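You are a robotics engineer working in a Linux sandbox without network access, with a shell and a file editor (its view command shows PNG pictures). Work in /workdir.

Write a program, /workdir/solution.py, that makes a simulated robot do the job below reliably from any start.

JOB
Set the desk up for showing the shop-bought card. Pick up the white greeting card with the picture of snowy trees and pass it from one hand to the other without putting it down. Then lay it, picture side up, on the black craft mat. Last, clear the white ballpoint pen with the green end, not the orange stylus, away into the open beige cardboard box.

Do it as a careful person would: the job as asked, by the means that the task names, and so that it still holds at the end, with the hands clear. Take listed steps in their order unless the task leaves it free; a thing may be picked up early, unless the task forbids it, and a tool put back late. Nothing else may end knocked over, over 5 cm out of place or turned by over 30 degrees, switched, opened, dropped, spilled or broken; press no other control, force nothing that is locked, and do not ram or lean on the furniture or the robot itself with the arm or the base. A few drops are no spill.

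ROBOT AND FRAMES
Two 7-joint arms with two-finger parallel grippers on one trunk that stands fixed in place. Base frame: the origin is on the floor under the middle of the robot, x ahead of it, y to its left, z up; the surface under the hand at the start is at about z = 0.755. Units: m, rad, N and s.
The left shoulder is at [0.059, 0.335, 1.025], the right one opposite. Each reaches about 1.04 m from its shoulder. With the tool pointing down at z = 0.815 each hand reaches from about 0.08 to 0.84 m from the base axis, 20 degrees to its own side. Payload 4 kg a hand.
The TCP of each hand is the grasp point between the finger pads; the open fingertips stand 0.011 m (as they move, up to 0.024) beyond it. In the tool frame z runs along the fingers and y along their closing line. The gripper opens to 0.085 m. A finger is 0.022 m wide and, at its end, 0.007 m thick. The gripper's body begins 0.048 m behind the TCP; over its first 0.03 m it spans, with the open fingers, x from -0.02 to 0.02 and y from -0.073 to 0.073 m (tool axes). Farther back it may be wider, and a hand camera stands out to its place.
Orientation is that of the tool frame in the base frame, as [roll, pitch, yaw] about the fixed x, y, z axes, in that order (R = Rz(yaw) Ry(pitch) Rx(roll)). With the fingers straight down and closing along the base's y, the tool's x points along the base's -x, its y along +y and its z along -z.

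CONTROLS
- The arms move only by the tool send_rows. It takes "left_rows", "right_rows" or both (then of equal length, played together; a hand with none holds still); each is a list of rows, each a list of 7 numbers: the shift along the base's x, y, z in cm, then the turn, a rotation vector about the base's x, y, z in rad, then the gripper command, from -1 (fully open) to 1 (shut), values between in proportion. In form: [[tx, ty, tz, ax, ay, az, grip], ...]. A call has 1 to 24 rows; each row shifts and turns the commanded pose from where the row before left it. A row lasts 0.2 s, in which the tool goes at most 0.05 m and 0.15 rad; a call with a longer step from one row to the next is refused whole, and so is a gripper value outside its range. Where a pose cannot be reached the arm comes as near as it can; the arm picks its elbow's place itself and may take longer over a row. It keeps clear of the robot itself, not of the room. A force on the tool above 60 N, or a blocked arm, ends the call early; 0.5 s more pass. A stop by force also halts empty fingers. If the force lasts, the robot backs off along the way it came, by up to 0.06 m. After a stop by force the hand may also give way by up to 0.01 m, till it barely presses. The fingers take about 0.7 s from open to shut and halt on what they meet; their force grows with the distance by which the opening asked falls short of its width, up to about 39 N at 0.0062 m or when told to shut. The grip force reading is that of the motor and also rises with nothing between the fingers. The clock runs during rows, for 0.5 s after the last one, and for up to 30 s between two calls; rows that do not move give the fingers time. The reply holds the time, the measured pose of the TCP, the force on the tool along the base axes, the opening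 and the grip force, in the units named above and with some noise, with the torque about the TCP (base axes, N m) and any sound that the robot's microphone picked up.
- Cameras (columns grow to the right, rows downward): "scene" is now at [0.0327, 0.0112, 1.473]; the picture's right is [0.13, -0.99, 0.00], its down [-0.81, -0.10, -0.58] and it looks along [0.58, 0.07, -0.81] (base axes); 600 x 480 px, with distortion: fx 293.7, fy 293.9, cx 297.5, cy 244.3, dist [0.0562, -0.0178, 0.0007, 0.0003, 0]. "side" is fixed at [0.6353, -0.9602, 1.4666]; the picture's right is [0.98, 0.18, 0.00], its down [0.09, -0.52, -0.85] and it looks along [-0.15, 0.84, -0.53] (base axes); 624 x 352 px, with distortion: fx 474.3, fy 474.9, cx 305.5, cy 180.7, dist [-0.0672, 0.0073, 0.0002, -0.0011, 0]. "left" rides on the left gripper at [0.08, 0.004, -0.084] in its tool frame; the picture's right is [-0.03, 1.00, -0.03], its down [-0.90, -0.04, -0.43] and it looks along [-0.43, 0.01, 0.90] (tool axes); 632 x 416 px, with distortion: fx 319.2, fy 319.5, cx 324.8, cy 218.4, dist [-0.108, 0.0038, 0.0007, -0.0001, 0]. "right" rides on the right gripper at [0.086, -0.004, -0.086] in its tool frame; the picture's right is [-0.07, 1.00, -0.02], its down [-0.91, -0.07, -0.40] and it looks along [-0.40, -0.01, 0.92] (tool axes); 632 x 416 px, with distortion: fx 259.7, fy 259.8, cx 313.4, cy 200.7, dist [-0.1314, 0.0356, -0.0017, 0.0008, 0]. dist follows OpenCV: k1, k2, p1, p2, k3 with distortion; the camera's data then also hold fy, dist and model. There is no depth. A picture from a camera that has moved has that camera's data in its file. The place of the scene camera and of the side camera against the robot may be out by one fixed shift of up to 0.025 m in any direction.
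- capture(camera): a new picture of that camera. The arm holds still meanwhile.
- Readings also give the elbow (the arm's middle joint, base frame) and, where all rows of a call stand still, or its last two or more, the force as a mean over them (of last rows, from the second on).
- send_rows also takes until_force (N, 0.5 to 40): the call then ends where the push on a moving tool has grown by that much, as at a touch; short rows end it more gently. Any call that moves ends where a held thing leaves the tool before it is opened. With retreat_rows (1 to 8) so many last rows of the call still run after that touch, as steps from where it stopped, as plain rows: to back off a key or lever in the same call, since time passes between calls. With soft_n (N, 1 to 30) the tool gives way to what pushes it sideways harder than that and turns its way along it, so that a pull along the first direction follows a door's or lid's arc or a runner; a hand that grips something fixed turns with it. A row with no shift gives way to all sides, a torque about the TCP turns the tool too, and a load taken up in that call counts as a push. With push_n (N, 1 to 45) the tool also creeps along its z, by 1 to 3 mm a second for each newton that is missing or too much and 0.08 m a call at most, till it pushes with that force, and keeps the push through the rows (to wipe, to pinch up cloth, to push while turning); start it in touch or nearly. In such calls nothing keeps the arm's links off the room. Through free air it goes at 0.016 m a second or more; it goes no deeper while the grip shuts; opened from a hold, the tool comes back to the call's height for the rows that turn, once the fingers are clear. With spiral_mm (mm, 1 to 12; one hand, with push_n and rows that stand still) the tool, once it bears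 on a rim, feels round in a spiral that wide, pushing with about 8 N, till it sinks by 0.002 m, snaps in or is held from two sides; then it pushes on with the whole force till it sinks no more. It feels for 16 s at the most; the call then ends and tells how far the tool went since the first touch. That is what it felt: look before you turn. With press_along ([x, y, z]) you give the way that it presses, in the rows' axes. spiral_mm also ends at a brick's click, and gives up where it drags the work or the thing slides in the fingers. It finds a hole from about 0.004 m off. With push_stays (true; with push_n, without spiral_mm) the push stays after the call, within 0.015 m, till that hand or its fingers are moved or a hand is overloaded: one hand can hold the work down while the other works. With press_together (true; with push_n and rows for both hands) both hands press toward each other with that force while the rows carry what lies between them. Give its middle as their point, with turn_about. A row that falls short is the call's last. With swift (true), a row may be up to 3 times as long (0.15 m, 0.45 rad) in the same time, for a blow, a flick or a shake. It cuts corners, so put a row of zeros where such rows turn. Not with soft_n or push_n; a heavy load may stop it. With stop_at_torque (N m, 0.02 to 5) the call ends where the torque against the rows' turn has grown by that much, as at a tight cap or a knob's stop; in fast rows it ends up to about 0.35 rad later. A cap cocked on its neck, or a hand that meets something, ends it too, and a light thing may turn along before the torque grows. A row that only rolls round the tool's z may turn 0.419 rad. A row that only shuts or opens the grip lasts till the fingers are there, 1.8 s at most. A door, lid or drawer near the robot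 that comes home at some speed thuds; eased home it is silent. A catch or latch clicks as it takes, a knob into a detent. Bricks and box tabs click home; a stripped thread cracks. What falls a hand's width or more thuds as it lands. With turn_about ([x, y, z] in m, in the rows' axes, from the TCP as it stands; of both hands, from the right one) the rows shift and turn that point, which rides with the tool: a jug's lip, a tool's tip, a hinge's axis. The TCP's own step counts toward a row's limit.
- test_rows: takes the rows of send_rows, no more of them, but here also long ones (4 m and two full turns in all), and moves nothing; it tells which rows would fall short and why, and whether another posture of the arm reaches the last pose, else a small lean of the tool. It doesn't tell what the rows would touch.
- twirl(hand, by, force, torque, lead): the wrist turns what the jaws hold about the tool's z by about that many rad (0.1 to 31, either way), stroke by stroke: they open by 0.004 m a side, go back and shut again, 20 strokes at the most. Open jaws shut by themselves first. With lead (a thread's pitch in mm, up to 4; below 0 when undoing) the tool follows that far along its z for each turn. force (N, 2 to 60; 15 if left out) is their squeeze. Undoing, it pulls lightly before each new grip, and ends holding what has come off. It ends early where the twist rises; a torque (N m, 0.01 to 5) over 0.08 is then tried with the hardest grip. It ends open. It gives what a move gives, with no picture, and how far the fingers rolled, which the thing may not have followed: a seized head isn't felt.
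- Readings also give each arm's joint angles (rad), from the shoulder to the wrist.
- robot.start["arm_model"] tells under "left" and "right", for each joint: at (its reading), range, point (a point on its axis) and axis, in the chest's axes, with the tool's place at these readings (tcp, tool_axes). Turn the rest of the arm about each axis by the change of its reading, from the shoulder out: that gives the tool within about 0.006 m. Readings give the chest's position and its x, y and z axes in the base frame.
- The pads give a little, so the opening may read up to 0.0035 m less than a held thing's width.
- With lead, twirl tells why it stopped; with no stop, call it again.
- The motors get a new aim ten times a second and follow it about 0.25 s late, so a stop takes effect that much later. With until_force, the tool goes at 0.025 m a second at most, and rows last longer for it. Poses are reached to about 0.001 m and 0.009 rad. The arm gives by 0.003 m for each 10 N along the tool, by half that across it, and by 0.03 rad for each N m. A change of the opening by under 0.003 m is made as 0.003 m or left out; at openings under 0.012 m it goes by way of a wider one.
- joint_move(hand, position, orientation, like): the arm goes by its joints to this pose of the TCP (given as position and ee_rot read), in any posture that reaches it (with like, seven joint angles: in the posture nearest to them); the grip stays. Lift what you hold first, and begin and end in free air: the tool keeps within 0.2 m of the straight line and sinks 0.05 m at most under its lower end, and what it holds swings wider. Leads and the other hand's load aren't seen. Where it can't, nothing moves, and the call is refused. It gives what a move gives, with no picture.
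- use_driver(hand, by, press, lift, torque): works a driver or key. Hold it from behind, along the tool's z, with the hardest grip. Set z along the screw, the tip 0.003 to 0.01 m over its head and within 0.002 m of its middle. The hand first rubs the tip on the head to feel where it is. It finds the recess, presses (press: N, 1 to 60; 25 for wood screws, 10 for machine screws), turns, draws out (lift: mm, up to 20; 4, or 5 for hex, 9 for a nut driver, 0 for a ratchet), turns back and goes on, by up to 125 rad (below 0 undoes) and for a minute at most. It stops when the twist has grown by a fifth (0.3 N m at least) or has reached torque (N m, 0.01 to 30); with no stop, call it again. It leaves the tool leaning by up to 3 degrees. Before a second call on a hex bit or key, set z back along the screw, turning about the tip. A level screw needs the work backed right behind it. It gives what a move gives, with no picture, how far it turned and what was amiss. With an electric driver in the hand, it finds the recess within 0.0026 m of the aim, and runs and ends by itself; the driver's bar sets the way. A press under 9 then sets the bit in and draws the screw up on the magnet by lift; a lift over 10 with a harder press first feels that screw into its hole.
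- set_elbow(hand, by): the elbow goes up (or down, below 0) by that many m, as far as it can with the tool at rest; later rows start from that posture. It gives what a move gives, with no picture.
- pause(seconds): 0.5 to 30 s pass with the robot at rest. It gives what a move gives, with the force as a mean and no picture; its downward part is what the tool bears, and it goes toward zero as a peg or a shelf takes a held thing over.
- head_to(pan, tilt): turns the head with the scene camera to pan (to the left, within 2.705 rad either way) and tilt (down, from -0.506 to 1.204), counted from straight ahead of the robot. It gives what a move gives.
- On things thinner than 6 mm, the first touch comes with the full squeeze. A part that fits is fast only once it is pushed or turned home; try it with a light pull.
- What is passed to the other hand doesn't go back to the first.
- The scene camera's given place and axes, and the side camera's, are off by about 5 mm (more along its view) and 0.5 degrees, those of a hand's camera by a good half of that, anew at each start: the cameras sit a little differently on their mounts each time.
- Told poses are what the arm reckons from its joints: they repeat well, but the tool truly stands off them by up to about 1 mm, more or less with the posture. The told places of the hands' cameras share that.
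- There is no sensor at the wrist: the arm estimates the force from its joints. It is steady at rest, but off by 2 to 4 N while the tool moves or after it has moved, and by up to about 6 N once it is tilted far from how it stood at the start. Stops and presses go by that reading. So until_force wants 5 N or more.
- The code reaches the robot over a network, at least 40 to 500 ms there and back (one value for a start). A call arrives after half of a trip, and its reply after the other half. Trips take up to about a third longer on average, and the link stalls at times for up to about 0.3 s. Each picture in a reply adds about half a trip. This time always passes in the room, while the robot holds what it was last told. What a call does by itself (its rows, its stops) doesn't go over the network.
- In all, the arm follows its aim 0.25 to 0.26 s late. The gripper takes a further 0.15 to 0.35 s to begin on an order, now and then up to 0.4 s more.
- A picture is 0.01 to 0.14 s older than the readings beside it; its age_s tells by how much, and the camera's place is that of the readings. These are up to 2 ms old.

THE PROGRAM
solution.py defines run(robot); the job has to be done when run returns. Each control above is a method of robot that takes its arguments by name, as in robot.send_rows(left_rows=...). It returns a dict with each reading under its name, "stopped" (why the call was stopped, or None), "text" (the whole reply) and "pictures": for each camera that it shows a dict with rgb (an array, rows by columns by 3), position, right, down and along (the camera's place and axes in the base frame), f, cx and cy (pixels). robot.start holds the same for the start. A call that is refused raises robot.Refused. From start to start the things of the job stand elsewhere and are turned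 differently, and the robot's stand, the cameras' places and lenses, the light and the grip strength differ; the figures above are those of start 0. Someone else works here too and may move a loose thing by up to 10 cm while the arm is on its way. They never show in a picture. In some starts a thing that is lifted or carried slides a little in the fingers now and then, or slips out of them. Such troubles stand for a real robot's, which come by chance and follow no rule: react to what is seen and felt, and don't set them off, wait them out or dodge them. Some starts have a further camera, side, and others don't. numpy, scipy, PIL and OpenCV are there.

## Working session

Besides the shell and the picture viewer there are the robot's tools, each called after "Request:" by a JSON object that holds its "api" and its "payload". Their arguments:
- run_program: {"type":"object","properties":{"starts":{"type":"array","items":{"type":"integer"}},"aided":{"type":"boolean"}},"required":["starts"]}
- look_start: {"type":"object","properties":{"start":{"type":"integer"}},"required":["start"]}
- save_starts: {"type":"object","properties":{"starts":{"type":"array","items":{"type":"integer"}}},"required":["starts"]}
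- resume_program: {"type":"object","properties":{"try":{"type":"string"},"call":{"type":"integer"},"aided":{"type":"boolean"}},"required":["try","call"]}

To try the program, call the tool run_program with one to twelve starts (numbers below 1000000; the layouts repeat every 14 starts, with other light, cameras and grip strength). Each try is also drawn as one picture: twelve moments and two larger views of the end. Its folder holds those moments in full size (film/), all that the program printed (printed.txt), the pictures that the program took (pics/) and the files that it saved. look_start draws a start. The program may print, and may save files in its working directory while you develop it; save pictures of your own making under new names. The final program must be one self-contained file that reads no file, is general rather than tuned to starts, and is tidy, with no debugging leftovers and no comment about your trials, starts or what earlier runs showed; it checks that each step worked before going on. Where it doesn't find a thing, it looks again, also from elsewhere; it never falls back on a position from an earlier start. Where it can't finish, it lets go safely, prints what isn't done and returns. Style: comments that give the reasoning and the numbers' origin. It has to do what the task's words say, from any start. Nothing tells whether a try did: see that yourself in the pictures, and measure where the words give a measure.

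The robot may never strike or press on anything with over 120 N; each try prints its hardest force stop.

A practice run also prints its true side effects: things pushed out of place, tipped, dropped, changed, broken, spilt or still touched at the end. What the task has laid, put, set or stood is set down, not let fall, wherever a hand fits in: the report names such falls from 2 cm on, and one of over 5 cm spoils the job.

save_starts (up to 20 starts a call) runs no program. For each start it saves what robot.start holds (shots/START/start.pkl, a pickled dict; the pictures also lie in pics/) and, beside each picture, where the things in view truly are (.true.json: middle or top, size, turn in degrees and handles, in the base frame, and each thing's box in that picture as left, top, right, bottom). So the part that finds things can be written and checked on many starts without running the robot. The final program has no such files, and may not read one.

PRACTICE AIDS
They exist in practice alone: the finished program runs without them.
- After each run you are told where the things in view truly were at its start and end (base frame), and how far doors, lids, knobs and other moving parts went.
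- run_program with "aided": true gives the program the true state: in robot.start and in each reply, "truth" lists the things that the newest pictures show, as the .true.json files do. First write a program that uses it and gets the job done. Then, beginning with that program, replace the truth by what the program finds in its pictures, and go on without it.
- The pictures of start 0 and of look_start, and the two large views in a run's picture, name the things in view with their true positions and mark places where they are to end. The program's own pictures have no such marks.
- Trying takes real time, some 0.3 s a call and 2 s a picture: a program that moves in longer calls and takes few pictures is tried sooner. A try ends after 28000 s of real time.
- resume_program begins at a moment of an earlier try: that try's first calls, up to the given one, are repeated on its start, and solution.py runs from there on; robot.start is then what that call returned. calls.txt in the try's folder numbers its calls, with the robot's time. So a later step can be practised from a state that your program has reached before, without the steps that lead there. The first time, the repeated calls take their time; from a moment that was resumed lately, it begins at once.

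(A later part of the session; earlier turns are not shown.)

Request:
{"api": "run_program", "payload": {"starts": [300,301,302,303,304,305,306,307,308,309,310,311]}}

```text
start 300: the program ran to its end; ended at 185 s after 82 calls; force stops 0; side effects: none; picture: runs/015_start300/film.png
truly, at the start (base frame, m): winter card middle [0.642, -0.308, 0.861], turned -103.0 degrees; craft mat middle [0.763, -0.026, 0.758], turned -96.0 degrees; ballpoint pen middle [0.535, -0.099, 0.761], turned -6.0 degrees; card box middle [0.464, 0.362, 0.787], turned -178.0 degrees; cover of the winter card middle [0.642, -0.308, 0.862], turned to -0.0 degrees (shut 0.0, open 170.0); pen pot middle [0.64, -0.308, 0.809], turned -90.0 degrees; gift tag middle [0.72, -0.199, 0.766], turned -130.0 degrees; paper sheet middle [0.672, 0.24, 0.758], its own corners [[0.665, 0.369, 0.757], [0.552, 0.287, 0.757], [0.679, 0.112, 0.76], [0.792, 0.194, 0.76]], 100% lying open; paper sheet middle [0.675, 0.245, 0.759], its own corners [[0.666, 0.373, 0.757], [0.554, 0.288, 0.757], [0.685, 0.116, 0.76], [0.796, 0.201, 0.76]], 100% lying open; gift tag middle [0.803, -0.18, 0.764], turned -137.0 degrees
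truly, at the end (base frame, m): craft mat middle [0.763, -0.026, 0.758], turned -96.0 degrees; ballpoint pen middle [0.467, 0.364, 0.765], turned 1.0 degrees; card box middle [0.464, 0.362, 0.787], turned -178.0 degrees; pen pot middle [0.64, -0.308, 0.809], turned -90.0 degrees; press cover plate middle [0.69, -0.711, 0.799], turned to 0.0 degrees (shut 0.0, open 108.0); press bed middle [0.693, -0.711, 0.791], slid to 0.0 (shut 0.0, open 0.25)
truly, parts that move: cover of the winter card turns from 0 (shut) to 170 (open) degrees: -0 at the start, -0 to -0 on the way, -0 at the end; press cover plate turns from 0 (shut) to 108 (open) degrees: 0 at the start, 0 to 0 on the way, 0 at the end; press bed slides from 0 (shut) to 250 (open) mm: 0 at the start, 0 to 0 on the way, 0 at the end; press crank turns from 0 (shut) to 1800 (open) degrees: 0 at the start, 0 to 0 on the way, 0 at the end; press roller turns from 0 (shut) to 360 (open) degrees: -0 at the start, -0 to -0 on the way, -0 at the end
The job is done.

start 301: the program ran to its end; ended at 166 s after 82 calls; force stops 0; side effects: none; picture: runs/015_start301/film.png
truly, at the start (base frame, m): winter card middle [0.676, -0.275, 0.865], turned 51.0 degrees; craft mat middle [0.8, 0.027, 0.762], turned -94.0 degrees; ballpoint pen middle [0.576, -0.056, 0.765], turned -4.0 degrees; card box middle [0.447, 0.134, 0.792], turned -168.0 degrees; paper sheet middle [0.698, 0.289, 0.762], its own corners [[0.685, 0.417, 0.761], [0.576, 0.331, 0.761], [0.71, 0.161, 0.764], [0.82, 0.248, 0.764]], 100% lying open; paper sheet middle [0.701, 0.294, 0.763], its own corners [[0.686, 0.421, 0.761], [0.578, 0.332, 0.761], [0.716, 0.166, 0.764], [0.824, 0.255, 0.764]], 100% lying open
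truly, at the end (base frame, m): craft mat middle [0.8, 0.027, 0.762], turned -94.0 degrees; ballpoint pen middle [0.447, 0.129, 0.769], turned -169.0 degrees; card box middle [0.447, 0.134, 0.792], turned -168.0 degrees; press cover plate middle [0.757, -0.661, 0.803], turned to 0.0 degrees (shut 0.0, open 108.0); press bed middle [0.759, -0.66, 0.795], slid to 0.0 (shut 0.0, open 0.25); pen pot middle [0.678, -0.27, 0.813], turned -95.0 degrees; paper sheet middle [0.701, 0.294, 0.763], its own corners [[0.686, 0.421, 0.761], [0.578, 0.332, 0.761], [0.716, 0.166, 0.764], [0.824, 0.255, 0.764]], 100% lying open; paper sheet middle [0.698, 0.289, 0.762], its own corners [[0.685, 0.417, 0.761], [0.576, 0.331, 0.761], [0.71, 0.161, 0.764], [0.82, 0.248, 0.764]], 100% lying open
truly, parts that move: cover of the winter card turns from 0 (shut) to 170 (open) degrees: -0 at the start, -0 to -0 on the way, -0 at the end; press cover plate turns from 0 (shut) to 108 (open) degrees: 0 at the start, 0 to 0 on the way, 0 at the end; press bed slides from 0 (shut) to 250 (open) mm: 0 at the start, 0 to 0 on the way, 0 at the end; press crank turns from 0 (shut) to 1800 (open) degrees: 0 at the start, 0 to 0 on the way, 0 at the end; roller bearings slides from 0 (shut) to 3 (open) mm: -0 at the start, -0 to -0 on the way, -0 at the end; press roller turns from 0 (shut) to 360 (open) degrees: -0 at the start, -0 to -0 on the way, -0 at the end; pen button slides from 0 (shut) to 4 (open) mm: -0 at the start, -0 to -0 on the way, -0 at the end
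The job is done.

start 302: the program ran to its end; ended at 188 s after 81 calls; force stops 0; side effects: none; picture: runs/015_start302/film.png
truly, at the start (base frame, m): winter card middle [0.744, -0.19, 0.869], turned -84.0 degrees; craft mat middle [0.84, 0.105, 0.769], turned -91.0 degrees; ballpoint pen middle [0.621, 0.01, 0.772], turned -1.0 degrees; card box middle [0.475, 0.352, 0.797], turned -148.0 degrees; paper sheet middle [0.724, 0.361, 0.769], its own corners [[0.705, 0.488, 0.767], [0.6, 0.395, 0.767], [0.743, 0.234, 0.77], [0.848, 0.327, 0.77]], 100% lying open; paper sheet middle [0.727, 0.366, 0.769], its own corners [[0.705, 0.492, 0.768], [0.602, 0.397, 0.768], [0.749, 0.239, 0.771], [0.852, 0.334, 0.771]], 100% lying open
truly, at the end (base frame, m): craft mat middle [0.841, 0.105, 0.769], turned -91.0 degrees; ballpoint pen middle [0.479, 0.345, 0.776], turned -148.0 degrees; card box middle [0.475, 0.352, 0.797], turned -148.0 degrees; paper sheet middle [0.727, 0.366, 0.769], its own corners [[0.705, 0.492, 0.768], [0.602, 0.397, 0.768], [0.749, 0.239, 0.771], [0.852, 0.334, 0.771]], 100% lying open; paper sheet middle [0.724, 0.361, 0.769], its own corners [[0.705, 0.488, 0.767], [0.6, 0.395, 0.767], [0.743, 0.234, 0.77], [0.848, 0.327, 0.77]], 100% lying open
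truly, parts that move: cover of the winter card turns from 0 (shut) to 170 (open) degrees: -0 at the start, -0 to -0 on the way, -0 at the end; press crank turns from 0 (shut) to 1800 (open) degrees: 0 at the start, 0 to 0 on the way, 0 at the end; press cover plate turns from 0 (shut) to 108 (open) degrees: 0 at the start, 0 to 0 on the way, 0 at the end; press bed slides from 0 (shut) to 250 (open) mm: 0 at the start, 0 to 0 on the way, 0 at the end; press roller turns from 0 (shut) to 360 (open) degrees: -0 at the start, -0 to -0 on the way, -0 at the end; pen button slides from 0 (shut) to 4 (open) mm: -0 at the start, -0 to -0 on the way, -0 at the end
The job is done.

start 303: the program ran to its end; ended at 204 s after 82 calls; force stops 0; side effects: none; picture: runs/015_start303/film.png
truly, at the start (base frame, m): winter card middle [0.766, -0.074, 0.847], turned -73.0 degrees; craft mat middle [0.824, 0.236, 0.757], turned -83.0 degrees; ballpoint pen middle [0.618, 0.113, 0.76], turned 7.0 degrees; card box middle [0.422, 0.178, 0.786], turned -7.0 degrees; paper sheet middle [0.674, 0.475, 0.757], its own corners [[0.639, 0.599, 0.756], [0.547, 0.493, 0.756], [0.71, 0.352, 0.759], [0.802, 0.458, 0.759]], 100% lying open; paper sheet middle [0.677, 0.48, 0.758], its own corners [[0.638, 0.603, 0.756], [0.549, 0.495, 0.756], [0.715, 0.358, 0.759], [0.804, 0.465, 0.759]], 100% lying open; gift tag middle [0.803, 0.37, 0.764], turned -69.0 degrees
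truly, at the end (base frame, m): winter card middle [0.758, 0.206, 0.759], turned -83.0 degrees; craft mat middle [0.824, 0.236, 0.757], turned -83.0 degrees; ballpoint pen middle [0.427, 0.184, 0.764], turned -6.0 degrees; card box middle [0.422, 0.178, 0.786], turned -7.0 degrees; paper sheet middle [0.674, 0.475, 0.757], its own corners [[0.639, 0.599, 0.756], [0.547, 0.493, 0.756], [0.71, 0.352, 0.759], [0.802, 0.458, 0.759]], 100% lying open; paper sheet middle [0.677, 0.48, 0.758], its own corners [[0.638, 0.603, 0.756], [0.549, 0.495, 0.756], [0.715, 0.358, 0.759], [0.804, 0.465, 0.759]], 100% lying open
truly, parts that move: cover of the winter card turns from 0 (shut) to 170 (open) degrees: -0 at the start, -0 to -0 on the way, -0 at the end; press crank turns from 0 (shut) to 1800 (open) degrees: 0 at the start, 0 to 0 on the way, 0 at the end; press cover plate turns from 0 (shut) to 108 (open) degrees: 0 at the start, 0 to 0 on the way, 0 at the end; press bed slides from 0 (shut) to 250 (open) mm: 0 at the start, 0 to 0 on the way, 0 at the end; roller bearings slides from 0 (shut) to 3 (open) mm: -0 at the start, -0 to -0 on the way, -0 at the end; press roller turns from 0 (shut) to 360 (open) degrees: -0 at the start, -0 to -0 on the way, -0 at the end; pen button slides from 0 (shut) to 4 (open) mm: -0 at the start, -0 to -0 on the way, -0 at the end
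The job is done.

start 304: the program ran to its end; ended at 172 s after 80 calls; force stops 0; side effects: none; picture: runs/015_start304/film.png
truly, at the start (base frame, m): winter card middle [0.668, -0.218, 0.846], turned -109.0 degrees; craft mat middle [0.761, 0.091, 0.753], turned -90.0 degrees; ballpoint pen middle [0.542, -0.005, 0.756], turned 0.0 degrees; card box middle [0.361, -0.006, 0.784], turned -94.0 degrees; cover of the winter card middle [0.668, -0.218, 0.847], turned to -0.0 degrees (shut 0.0, open 170.0); pen pot middle [0.668, -0.218, 0.799], turned -109.0 degrees; paper sheet middle [0.643, 0.347, 0.754], its own corners [[0.622, 0.474, 0.752], [0.519, 0.38, 0.752], [0.663, 0.22, 0.755], [0.767, 0.313, 0.755]], 100% lying open; paper sheet middle [0.645, 0.351, 0.754], its own corners [[0.622, 0.478, 0.752], [0.521, 0.382, 0.752], [0.668, 0.225, 0.755], [0.77, 0.321, 0.755]], 100% lying open; gift tag middle [0.757, 0.227, 0.76], turned -76.0 degrees; gift tag middle [0.832, 0.156, 0.76], turned -70.0 degrees; gift tag middle [0.736, -0.085, 0.761], turned -124.0 degrees; gift tag middle [0.849, 0.118, 0.764], turned -67.0 degrees; gift tag middle [0.845, 0.009, 0.764], turned -126.0 degrees; gift tag middle [0.853, 0.045, 0.762], turned -107.0 degrees
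truly, at the end (base frame, m): craft mat middle [0.761, 0.091, 0.753], turned -90.0 degrees; ballpoint pen middle [0.366, -0.008, 0.761], turned -94.0 degrees; card box middle [0.361, -0.006, 0.784], turned -94.0 degrees; paper sheet middle [0.645, 0.351, 0.754], its own corners [[0.622, 0.478, 0.752], [0.521, 0.382, 0.752], [0.668, 0.225, 0.755], [0.77, 0.321, 0.755]], 100% lying open; paper sheet middle [0.643, 0.347, 0.754], its own corners [[0.622, 0.474, 0.752], [0.519, 0.38, 0.752], [0.663, 0.22, 0.755], [0.767, 0.313, 0.755]], 100% lying open; press cover plate middle [0.761, -0.598, 0.794], turned to 0.0 degrees (shut 0.0, open 108.0); press bed middle [0.763, -0.597, 0.786], slid to 0.0 (shut 0.0, open 0.25)
truly, parts that move: cover of the winter card turns from 0 (shut) to 170 (open) degrees: -0 at the start, -0 to -0 on the way, -0 at the end; press cover plate turns from 0 (shut) to 108 (open) degrees: 0 at the start, 0 to 0 on the way, 0 at the end; press bed slides from 0 (shut) to 250 (open) mm: 0 at the start, 0 to 0 on the way, 0 at the end; press crank turns from 0 (shut) to 1800 (open) degrees: 0 at the start, 0 to 0 on the way, 0 at the end; roller bearings slides from 0 (shut) to 3 (open) mm: -0 at the start, -0 to -0 on the way, -0 at the end; press roller turns from 0 (shut) to 360 (open) degrees: -0 at the start, -0 to -0 on the way, -0 at the end; pen button slides from 0 (shut) to 4 (open) mm: -0 at the start, -0 to -0 on the way, -0 at the end
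The job is done.

start 305: the program ran to its end; ended at 169 s after 88 calls; force stops 0; side effects: none; picture: runs/015_start305/film.png
truly, at the start (base frame, m): craft mat middle [0.825, 0.08, 0.764], turned -88.0 degrees; ballpoint pen middle [0.61, -0.023, 0.767], turned 2.0 degrees; card box middle [0.452, 0.357, 0.793], turned -30.0 degrees
truly, at the end (base frame, m): craft mat middle [0.825, 0.08, 0.764], turned -88.0 degrees; ballpoint pen middle [0.457, 0.363, 0.771], turned -30.0 degrees; card box middle [0.452, 0.357, 0.793], turned -30.0 degrees; paper sheet middle [0.702, 0.337, 0.765], its own corners [[0.675, 0.463, 0.763], [0.576, 0.364, 0.763], [0.729, 0.211, 0.766], [0.827, 0.31, 0.766]], 100% lying open; paper sheet middle [0.699, 0.332, 0.765], its own corners [[0.675, 0.458, 0.763], [0.574, 0.362, 0.763], [0.723, 0.206, 0.766], [0.824, 0.303, 0.766]], 100% lying open
truly, parts that move: cover of the winter card turns from 0 (shut) to 170 (open) degrees: -0 at the start, -0 to -0 on the way, -0 at the end; press crank turns from 0 (shut) to 1800 (open) degrees: 0 at the start, 0 to 0 on the way, 0 at the end; press cover plate turns from 0 (shut) to 108 (open) degrees: 0 at the start, 0 to 0 on the way, 0 at the end; press bed slides from 0 (shut) to 250 (open) mm: 0 at the start, 0 to 0 on the way, 0 at the end; roller bearings slides from 0 (shut) to 3 (open) mm: -0 at the start, -0 to -0 on the way, -0 at the end; press roller turns from 0 (shut) to 360 (open) degrees: -0 at the start, -0 to -0 on the way, -0 at the end; pen button slides from 0 (shut) to 4 (open) mm: -0 at the start, -0 to -0 on the way, -0 at the end
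The job is done.

start 306: the program ran to its end; ended at 169 s after 83 calls; force stops 0; side effects: none; picture: runs/015_start306/film.png
truly, at the start (base frame, m): craft mat middle [0.803, 0.1, 0.755], turned -89.0 degrees; ballpoint pen middle [0.587, -0.003, 0.758], turned 1.0 degrees; card box middle [0.434, 0.066, 0.784], turned 152.0 degrees
truly, at the end (base frame, m): craft mat middle [0.803, 0.1, 0.755], turned -89.0 degrees; ballpoint pen middle [0.439, 0.065, 0.762], turned -28.0 degrees; card box middle [0.434, 0.066, 0.784], turned 152.0 degrees; paper sheet middle [0.68, 0.357, 0.755], its own corners [[0.653, 0.483, 0.754], [0.554, 0.384, 0.754], [0.706, 0.231, 0.757], [0.805, 0.33, 0.757]], 100% lying open; paper sheet middle [0.677, 0.352, 0.755], its own corners [[0.653, 0.479, 0.753], [0.552, 0.382, 0.753], [0.701, 0.226, 0.756], [0.802, 0.322, 0.756]], 100% lying open
truly, parts that move: cover of the winter card turns from 0 (shut) to 170 (open) degrees: -0 at the start, -0 to -0 on the way, -0 at the end; press crank turns from 0 (shut) to 1800 (open) degrees: 0 at the start, 0 to 0 on the way, 0 at the end; press cover plate turns from 0 (shut) to 108 (open) degrees: 0 at the start, 0 to 0 on the way, 0 at the end; press bed slides from 0 (shut) to 250 (open) mm: 0 at the start, 0 to 0 on the way, 0 at the end; press roller turns from 0 (shut) to 360 (open) degrees: -0 at the start, -0 to -0 on the way, -0 at the end; pen button slides from 0 (shut) to 4 (open) mm: -0 at the start, -0 to -0 on the way, -0 at the end
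The job is done.

start 307: the program ran to its end; ended at 209 s after 84 calls; force stops 0; side effects: none; picture: runs/015_start307/film.png
truly, at the start (base frame, m): winter card middle [0.699, -0.101, 0.841], turned -88.0 degrees; craft mat middle [0.76, 0.201, 0.751], turned -85.0 degrees; ballpoint pen middle [0.551, 0.084, 0.754], turned 5.0 degrees; card box middle [0.365, 0.486, 0.78], turned -162.0 degrees; paper sheet middle [0.619, 0.444, 0.751], its own corners [[0.587, 0.569, 0.75], [0.492, 0.466, 0.75], [0.651, 0.32, 0.753], [0.745, 0.423, 0.753]], 100% lying open; paper sheet middle [0.621, 0.449, 0.752], its own corners [[0.587, 0.573, 0.75], [0.494, 0.468, 0.75], [0.656, 0.325, 0.753], [0.748, 0.43, 0.753]], 100% lying open; press cover plate middle [0.823, -0.485, 0.792], turned to 0.0 degrees (shut 0.0, open 108.0); gift tag middle [0.744, 0.336, 0.758], turned -71.0 degrees; press bed middle [0.825, -0.484, 0.784], slid to 0.0 (shut 0.0, open 0.25)
truly, at the end (base frame, m): craft mat middle [0.76, 0.201, 0.751], turned -85.0 degrees; ballpoint pen middle [0.362, 0.481, 0.758], turned -162.0 degrees; card box middle [0.365, 0.486, 0.78], turned -162.0 degrees; paper sheet middle [0.621, 0.449, 0.752], its own corners [[0.587, 0.573, 0.75], [0.494, 0.468, 0.75], [0.656, 0.325, 0.753], [0.748, 0.43, 0.753]], 100% lying open; paper sheet middle [0.619, 0.444, 0.751], its own corners [[0.587, 0.569, 0.75], [0.492, 0.466, 0.75], [0.651, 0.32, 0.753], [0.745, 0.423, 0.753]], 100% lying open
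truly, parts that move: press cover plate turns from 0 (shut) to 108 (open) degrees: 0 at the start, 0 to 0 on the way, 0 at the end; press bed slides from 0 (shut) to 250 (open) mm: 0 at the start, 0 to 0 on the way, 0 at the end; cover of the winter card turns from 0 (shut) to 170 (open) degrees: -0 at the start, -0 to -0 on the way, -0 at the end; press crank turns from 0 (shut) to 1800 (open) degrees: 0 at the start, 0 to 0 on the way, 0 at the end; roller bearings slides from 0 (shut) to 3 (open) mm: -0 at the start, -0 to -0 on the way, -0 at the end; press roller turns from 0 (shut) to 360 (open) degrees: -0 at the start, -0 to -0 on the way, -0 at the end; pen button slides from 0 (shut) to 4 (open) mm: -0 at the start, -0 to -0 on the way, -0 at the end
The job is done.

start 308: the program ran to its end; ended at 156 s after 81 calls; force stops 0; side effects: none; picture: runs/015_start308/film.png
truly, at the start (base frame, m): craft mat middle [0.826, 0.03, 0.756], turned -94.0 degrees; ballpoint pen middle [0.602, -0.053, 0.759], turned -4.0 degrees; card box middle [0.444, 0.139, 0.783], turned 38.0 degrees
truly, at the end (base frame, m): craft mat middle [0.826, 0.03, 0.756], turned -94.0 degrees; ballpoint pen middle [0.451, 0.139, 0.763], turned -142.0 degrees; card box middle [0.444, 0.139, 0.783], turned 38.0 degrees; press cover plate middle [0.786, -0.657, 0.797], turned to 0.0 degrees (shut 0.0, open 108.0); press bed middle [0.788, -0.657, 0.789], slid to 0.0 (shut 0.0, open 0.25); pen pot middle [0.701, -0.262, 0.803], turned -82.0 degrees
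truly, parts that move: cover of the winter card turns from 0 (shut) to 170 (open) degrees: -0 at the start, -0 to -0 on the way, -0 at the end; press cover plate turns from 0 (shut) to 108 (open) degrees: 0 at the start, 0 to 0 on the way, 0 at the end; press bed slides from 0 (shut) to 250 (open) mm: 0 at the start, 0 to 0 on the way, 0 at the end; press crank turns from 0 (shut) to 1800 (open) degrees: 0 at the start, 0 to 0 on the way, 0 at the end; roller bearings slides from 0 (shut) to 3 (open) mm: -0 at the start, -0 to -0 on the way, -0 at the end; press roller turns from 0 (shut) to 360 (open) degrees: -0 at the start, -0 to -0 on the way, -0 at the end; pen button slides from 0 (shut) to 4 (open) mm: -0 at the start, -0 to -0 on the way, -0 at the end
The job is done.

start 309: the program ran to its end; ended at 173 s after 81 calls; force stops 0; side effects: none; picture: runs/015_start309/film.png
truly, at the start (base frame, m): winter card middle [0.66, -0.168, 0.849], turned -76.0 degrees; craft mat middle [0.753, 0.152, 0.751], turned -89.0 degrees; ballpoint pen middle [0.536, 0.052, 0.754], turned 1.0 degrees; card box middle [0.34, 0.109, 0.78], turned 91.0 degrees; paper sheet middle [0.63, 0.406, 0.751], its own corners [[0.608, 0.533, 0.75], [0.506, 0.438, 0.75], [0.653, 0.28, 0.753], [0.755, 0.375, 0.753]], 100% lying open; paper sheet middle [0.633, 0.411, 0.752], its own corners [[0.608, 0.537, 0.75], [0.508, 0.439, 0.75], [0.658, 0.285, 0.753], [0.758, 0.382, 0.753]], 100% lying open; gift tag middle [0.747, 0.288, 0.758], turned -75.0 degrees; gift tag middle [0.823, 0.219, 0.758], turned -69.0 degrees; gift tag middle [0.731, -0.024, 0.759], turned -123.0 degrees; gift tag middle [0.841, 0.181, 0.762], turned -66.0 degrees
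truly, at the end (base frame, m): craft mat middle [0.753, 0.152, 0.751], turned -89.0 degrees; ballpoint pen middle [0.349, 0.109, 0.758], turned -89.0 degrees; card box middle [0.34, 0.109, 0.78], turned 91.0 degrees; paper sheet middle [0.633, 0.411, 0.752], its own corners [[0.608, 0.537, 0.75], [0.508, 0.439, 0.75], [0.658, 0.285, 0.753], [0.758, 0.382, 0.753]], 100% lying open; paper sheet middle [0.63, 0.406, 0.751], its own corners [[0.608, 0.533, 0.75], [0.506, 0.438, 0.75], [0.653, 0.28, 0.753], [0.755, 0.375, 0.753]], 100% lying open; press cover plate middle [0.764, -0.536, 0.792], turned to 0.0 degrees (shut 0.0, open 108.0); press bed middle [0.767, -0.535, 0.784], slid to 0.0 (shut 0.0, open 0.25)
truly, parts that move: press cover plate turns from 0 (shut) to 108 (open) degrees: 0 at the start, 0 to 0 on the way, 0 at the end; press bed slides from 0 (shut) to 250 (open) mm: 0 at the start, 0 to 0 on the way, 0 at the end; cover of the winter card turns from 0 (shut) to 170 (open) degrees: -0 at the start, -0 to -0 on the way, -0 at the end; press crank turns from 0 (shut) to 1800 (open) degrees: 0 at the start, 0 to 0 on the way, 0 at the end; roller bearings slides from 0 (shut) to 3 (open) mm: -0 at the start, -0 to -0 on the way, -0 at the end; press roller turns from 0 (shut) to 360 (open) degrees: -0 at the start, -0 to -0 on the way, -0 at the end; pen button slides from 0 (shut) to 4 (open) mm: -0 at the start, -0 to -0 on the way, -0 at the end
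The job is done.

start 310: the program ran to its end; ended at 172 s after 81 calls; force stops 0; side effects: none; picture: runs/015_start310/film.png
truly, at the start (base frame, m): winter card middle [0.704, -0.205, 0.857], turned -79.0 degrees; craft mat middle [0.806, 0.09, 0.759], turned -93.0 degrees; ballpoint pen middle [0.583, 0.005, 0.762], turned -3.0 degrees; card box middle [0.44, 0.26, 0.786], turned 86.0 degrees; paper sheet middle [0.701, 0.352, 0.759], its own corners [[0.687, 0.48, 0.758], [0.579, 0.392, 0.758], [0.715, 0.224, 0.761], [0.823, 0.312, 0.761]], 100% lying open; paper sheet middle [0.704, 0.356, 0.76], its own corners [[0.688, 0.484, 0.758], [0.581, 0.393, 0.758], [0.721, 0.229, 0.761], [0.827, 0.319, 0.761]], 100% lying open
truly, at the end (base frame, m): craft mat middle [0.806, 0.09, 0.759], turned -93.0 degrees; ballpoint pen middle [0.456, 0.258, 0.766], turned -95.0 degrees; card box middle [0.44, 0.26, 0.786], turned 86.0 degrees; press cover plate middle [0.771, -0.598, 0.8], turned to 0.0 degrees (shut 0.0, open 108.0); press bed middle [0.773, -0.597, 0.792], slid to 0.0 (shut 0.0, open 0.25); paper sheet middle [0.704, 0.356, 0.76], its own corners [[0.688, 0.484, 0.758], [0.581, 0.393, 0.758], [0.721, 0.229, 0.761], [0.827, 0.319, 0.761]], 100% lying open; paper sheet middle [0.701, 0.352, 0.759], its own corners [[0.687, 0.48, 0.758], [0.579, 0.392, 0.758], [0.715, 0.224, 0.761], [0.823, 0.312, 0.761]], 100% lying open
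truly, parts that move: press cover plate turns from 0 (shut) to 108 (open) degrees: 0 at the start, 0 to 0 on the way, 0 at the end; press bed slides from 0 (shut) to 250 (open) mm: 0 at the start, 0 to 0 on the way, 0 at the end; cover of the winter card turns from 0 (shut) to 170 (open) degrees: -0 at the start, -0 to -0 on the way, -0 at the end; press crank turns from 0 (shut) to 1800 (open) degrees: 0 at the start, 0 to 0 on the way, 0 at the end; roller bearings slides from 0 (shut) to 3 (open) mm: -0 at the start, -0 to -0 on the way, -0 at the end; press roller turns from 0 (shut) to 360 (open) degrees: -0 at the start, -0 to -0 on the way, -0 at the end; pen button slides from 0 (shut) to 4 (open) mm: -0 at the start, -0 to -0 on the way, -0 at the end
The job is done.

start 311: the program ran to its end; ended at 160 s after 82 calls; force stops 0; side effects: none; picture: runs/015_start311/film.png
truly, at the start (base frame, m): winter card middle [0.658, -0.266, 0.849], turned -87.0 degrees; craft mat middle [0.765, 0.036, 0.753], turned -92.0 degrees; ballpoint pen middle [0.543, -0.052, 0.756], turned -2.0 degrees; card box middle [0.383, 0.373, 0.781], turned -68.0 degrees; paper sheet middle [0.657, 0.296, 0.753], its own corners [[0.641, 0.423, 0.752], [0.534, 0.334, 0.752], [0.672, 0.168, 0.755], [0.779, 0.258, 0.755]], 100% lying open; paper sheet middle [0.66, 0.3, 0.754], its own corners [[0.641, 0.428, 0.752], [0.536, 0.336, 0.752], [0.678, 0.173, 0.755], [0.783, 0.265, 0.755]], 100% lying open; gift tag middle [0.767, 0.172, 0.76], turned -79.0 degrees
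truly, at the end (base frame, m): winter card middle [0.695, 0.019, 0.755], turned -92.0 degrees; craft mat middle [0.765, 0.036, 0.753], turned -92.0 degrees; ballpoint pen middle [0.387, 0.372, 0.76], turned -68.0 degrees; card box middle [0.383, 0.373, 0.781], turned -68.0 degrees; press cover plate middle [0.739, -0.653, 0.794], turned to 0.0 degrees (shut 0.0, open 108.0); press bed middle [0.741, -0.652, 0.786], slid to 0.0 (shut 0.0, open 0.25); pen pot middle [0.661, -0.271, 0.8], turned -83.0 degrees; paper sheet middle [0.66, 0.3, 0.754], its own corners [[0.641, 0.428, 0.752], [0.536, 0.336, 0.752], [0.678, 0.173, 0.755], [0.783, 0.265, 0.755]], 100% lying open; paper sheet middle [0.657, 0.296, 0.753], its own corners [[0.641, 0.423, 0.752], [0.534, 0.334, 0.752], [0.672, 0.168, 0.755], [0.779, 0.258, 0.755]], 100% lying open
truly, parts that move: cover of the winter card turns from 0 (shut) to 170 (open) degrees: -0 at the start, -0 to -0 on the way, -0 at the end; press cover plate turns from 0 (shut) to 108 (open) degrees: 0 at the start, 0 to 0 on the way, 0 at the end; press bed slides from 0 (shut) to 250 (open) mm: 0 at the start, 0 to 0 on the way, 0 at the end; press crank turns from 0 (shut) to 1800 (open) degrees: 0 at the start, 0 to 0 on the way, 0 at the end; press roller turns from 0 (shut) to 360 (open) degrees: -0 at the start, -0 to -0 on the way, -0 at the end; pen button slides from 0 (shut) to 4 (open) mm: -0 at the start, -0 to -0 on the way, -0 at the end
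The job is done.
```

```bash
cd /workdir/runs && ls 015_start300 015_start300/pics 015_start300/film; cat 015_start300/calls.txt | cut -c1-110 | tail -50
```

```text
015_start300:
calls.txt
film
film.png
pics
printed.txt
solution.py

015_start300/film:
00_0s.png
01_17s.png
02_38s.png
03_49s.png
04_60s.png
05_81s.png
06_93s.png
07_113s.png
08_127s.png
09_150s.png
10_163s.png
11_185s.png

015_start300/pics:
000_left.json
000_left.png
000_right.json
000_right.png
000_scene.json
000_scene.png
000_side.json
000_side.png
006_scene.json
006_scene.png
017_scene.json
017_scene.png
020_right.json
020_right.png
022_right.json
022_right.png
023_scene.json
023_scene.png
028_scene.json
028_scene.png
030_scene.json
030_scene.png
036_left.json
036_left.png
048_right.json
048_right.png
051_right.json
051_right.png
060_right.json
060_right.png
066_scene.json
066_scene.png
068_scene.json
068_scene.png
071_left.json
071_left.png
075_left.json
075_left.png
086_left.json
086_left.png
089_left.json
089_left.png
090_scene.json
090_scene.png
092_scene.json
092_scene.png
093_left.json
093_left.png
101_left.json
101_left.png
33 82.2 s send_rows
34 84.9 s send_rows
35 86.9 s send_rows
36 89.6 s send_rows
37 89.8 s capture
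38 93.1 s send_rows
39 93.3 s capture
40 95.7 s send_rows
41 97.4 s send_rows
42 100.4 s send_rows
43 103.5 s send_rows
44 105.8 s send_rows
45 106.7 s send_rows
46 106.9 s capture
47 109.4 s send_rows
48 113.3 s joint_move
49 116.1 s joint_move
50 117.3 s head_to
51 117.6 s capture
52 119.6 s head_to
53 119.8 s capture
54 127.1 s send_rows
55 127.4 s capture
56 131.6 s send_rows
57 134.1 s send_rows
58 134.3 s capture
59 137.2 s send_rows
60 142.8 s send_rows
61 146.3 s send_rows
62 147.2 s send_rows
63 148.5 s send_rows
64 150.4 s send_rows
65 151.9 s head_to
66 156.2 s send_rows
67 156.4 s capture
68 158.6 s send_rows
69 158.8 s capture
70 160.0 s capture
71 162.6 s send_rows
72 162.8 s capture
73 163.2 s capture
74 164.2 s send_rows
75 167.6 s send_rows
76 170.0 s send_rows
77 171.5 s send_rows
78 173.6 s send_rows
79 176.2 s send_rows
80 176.5 s capture
81 179.7 s pause
82 184.6 s joint_move
```

View /workdir/runs/015_start305/film.png

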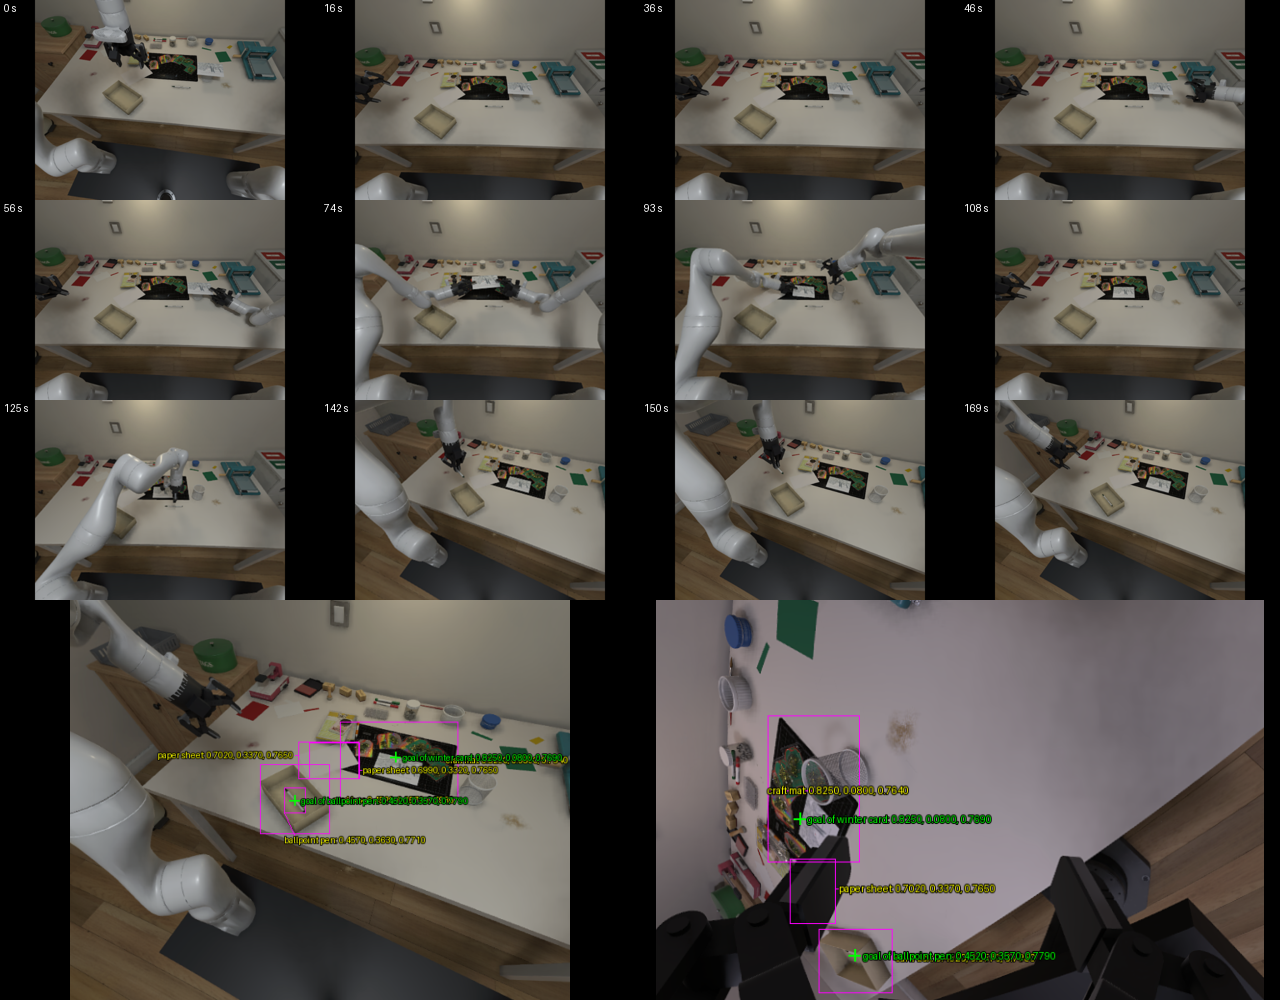

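```bash
cd /workdir && cat > dev/mont.py <<'EOF'
import sys,glob,cv2,numpy as np,os
pre=sys.argv[1]
for kind,cam in (('card','right'),('pen','left')):
    ims=[]
    for d in sorted(glob.glob(f'/workdir/runs/{pre}_start*')):
        f=sorted(glob.glob(d+f'/pics/*_{cam}.png'))[-1]
        im=cv2.resize(cv2.imread(f),(420,280),interpolation=cv2.INTER_AREA)
        cv2.putText(im,d.split('start')[-1],(5,22),0,0.7,(0,255,255),2); ims.append(im)
    while len(ims)%4: ims.append(np.zeros_like(ims[0]))
    cv2.imwrite(f'/workdir/dev/m_{pre}_{kind}.png',np.vstack([np.hstack(ims[i:i+4]) for i in range(0,len(ims),4)]))
EOF
python3 dev/mont.py 015
```

```text
(no output)
```

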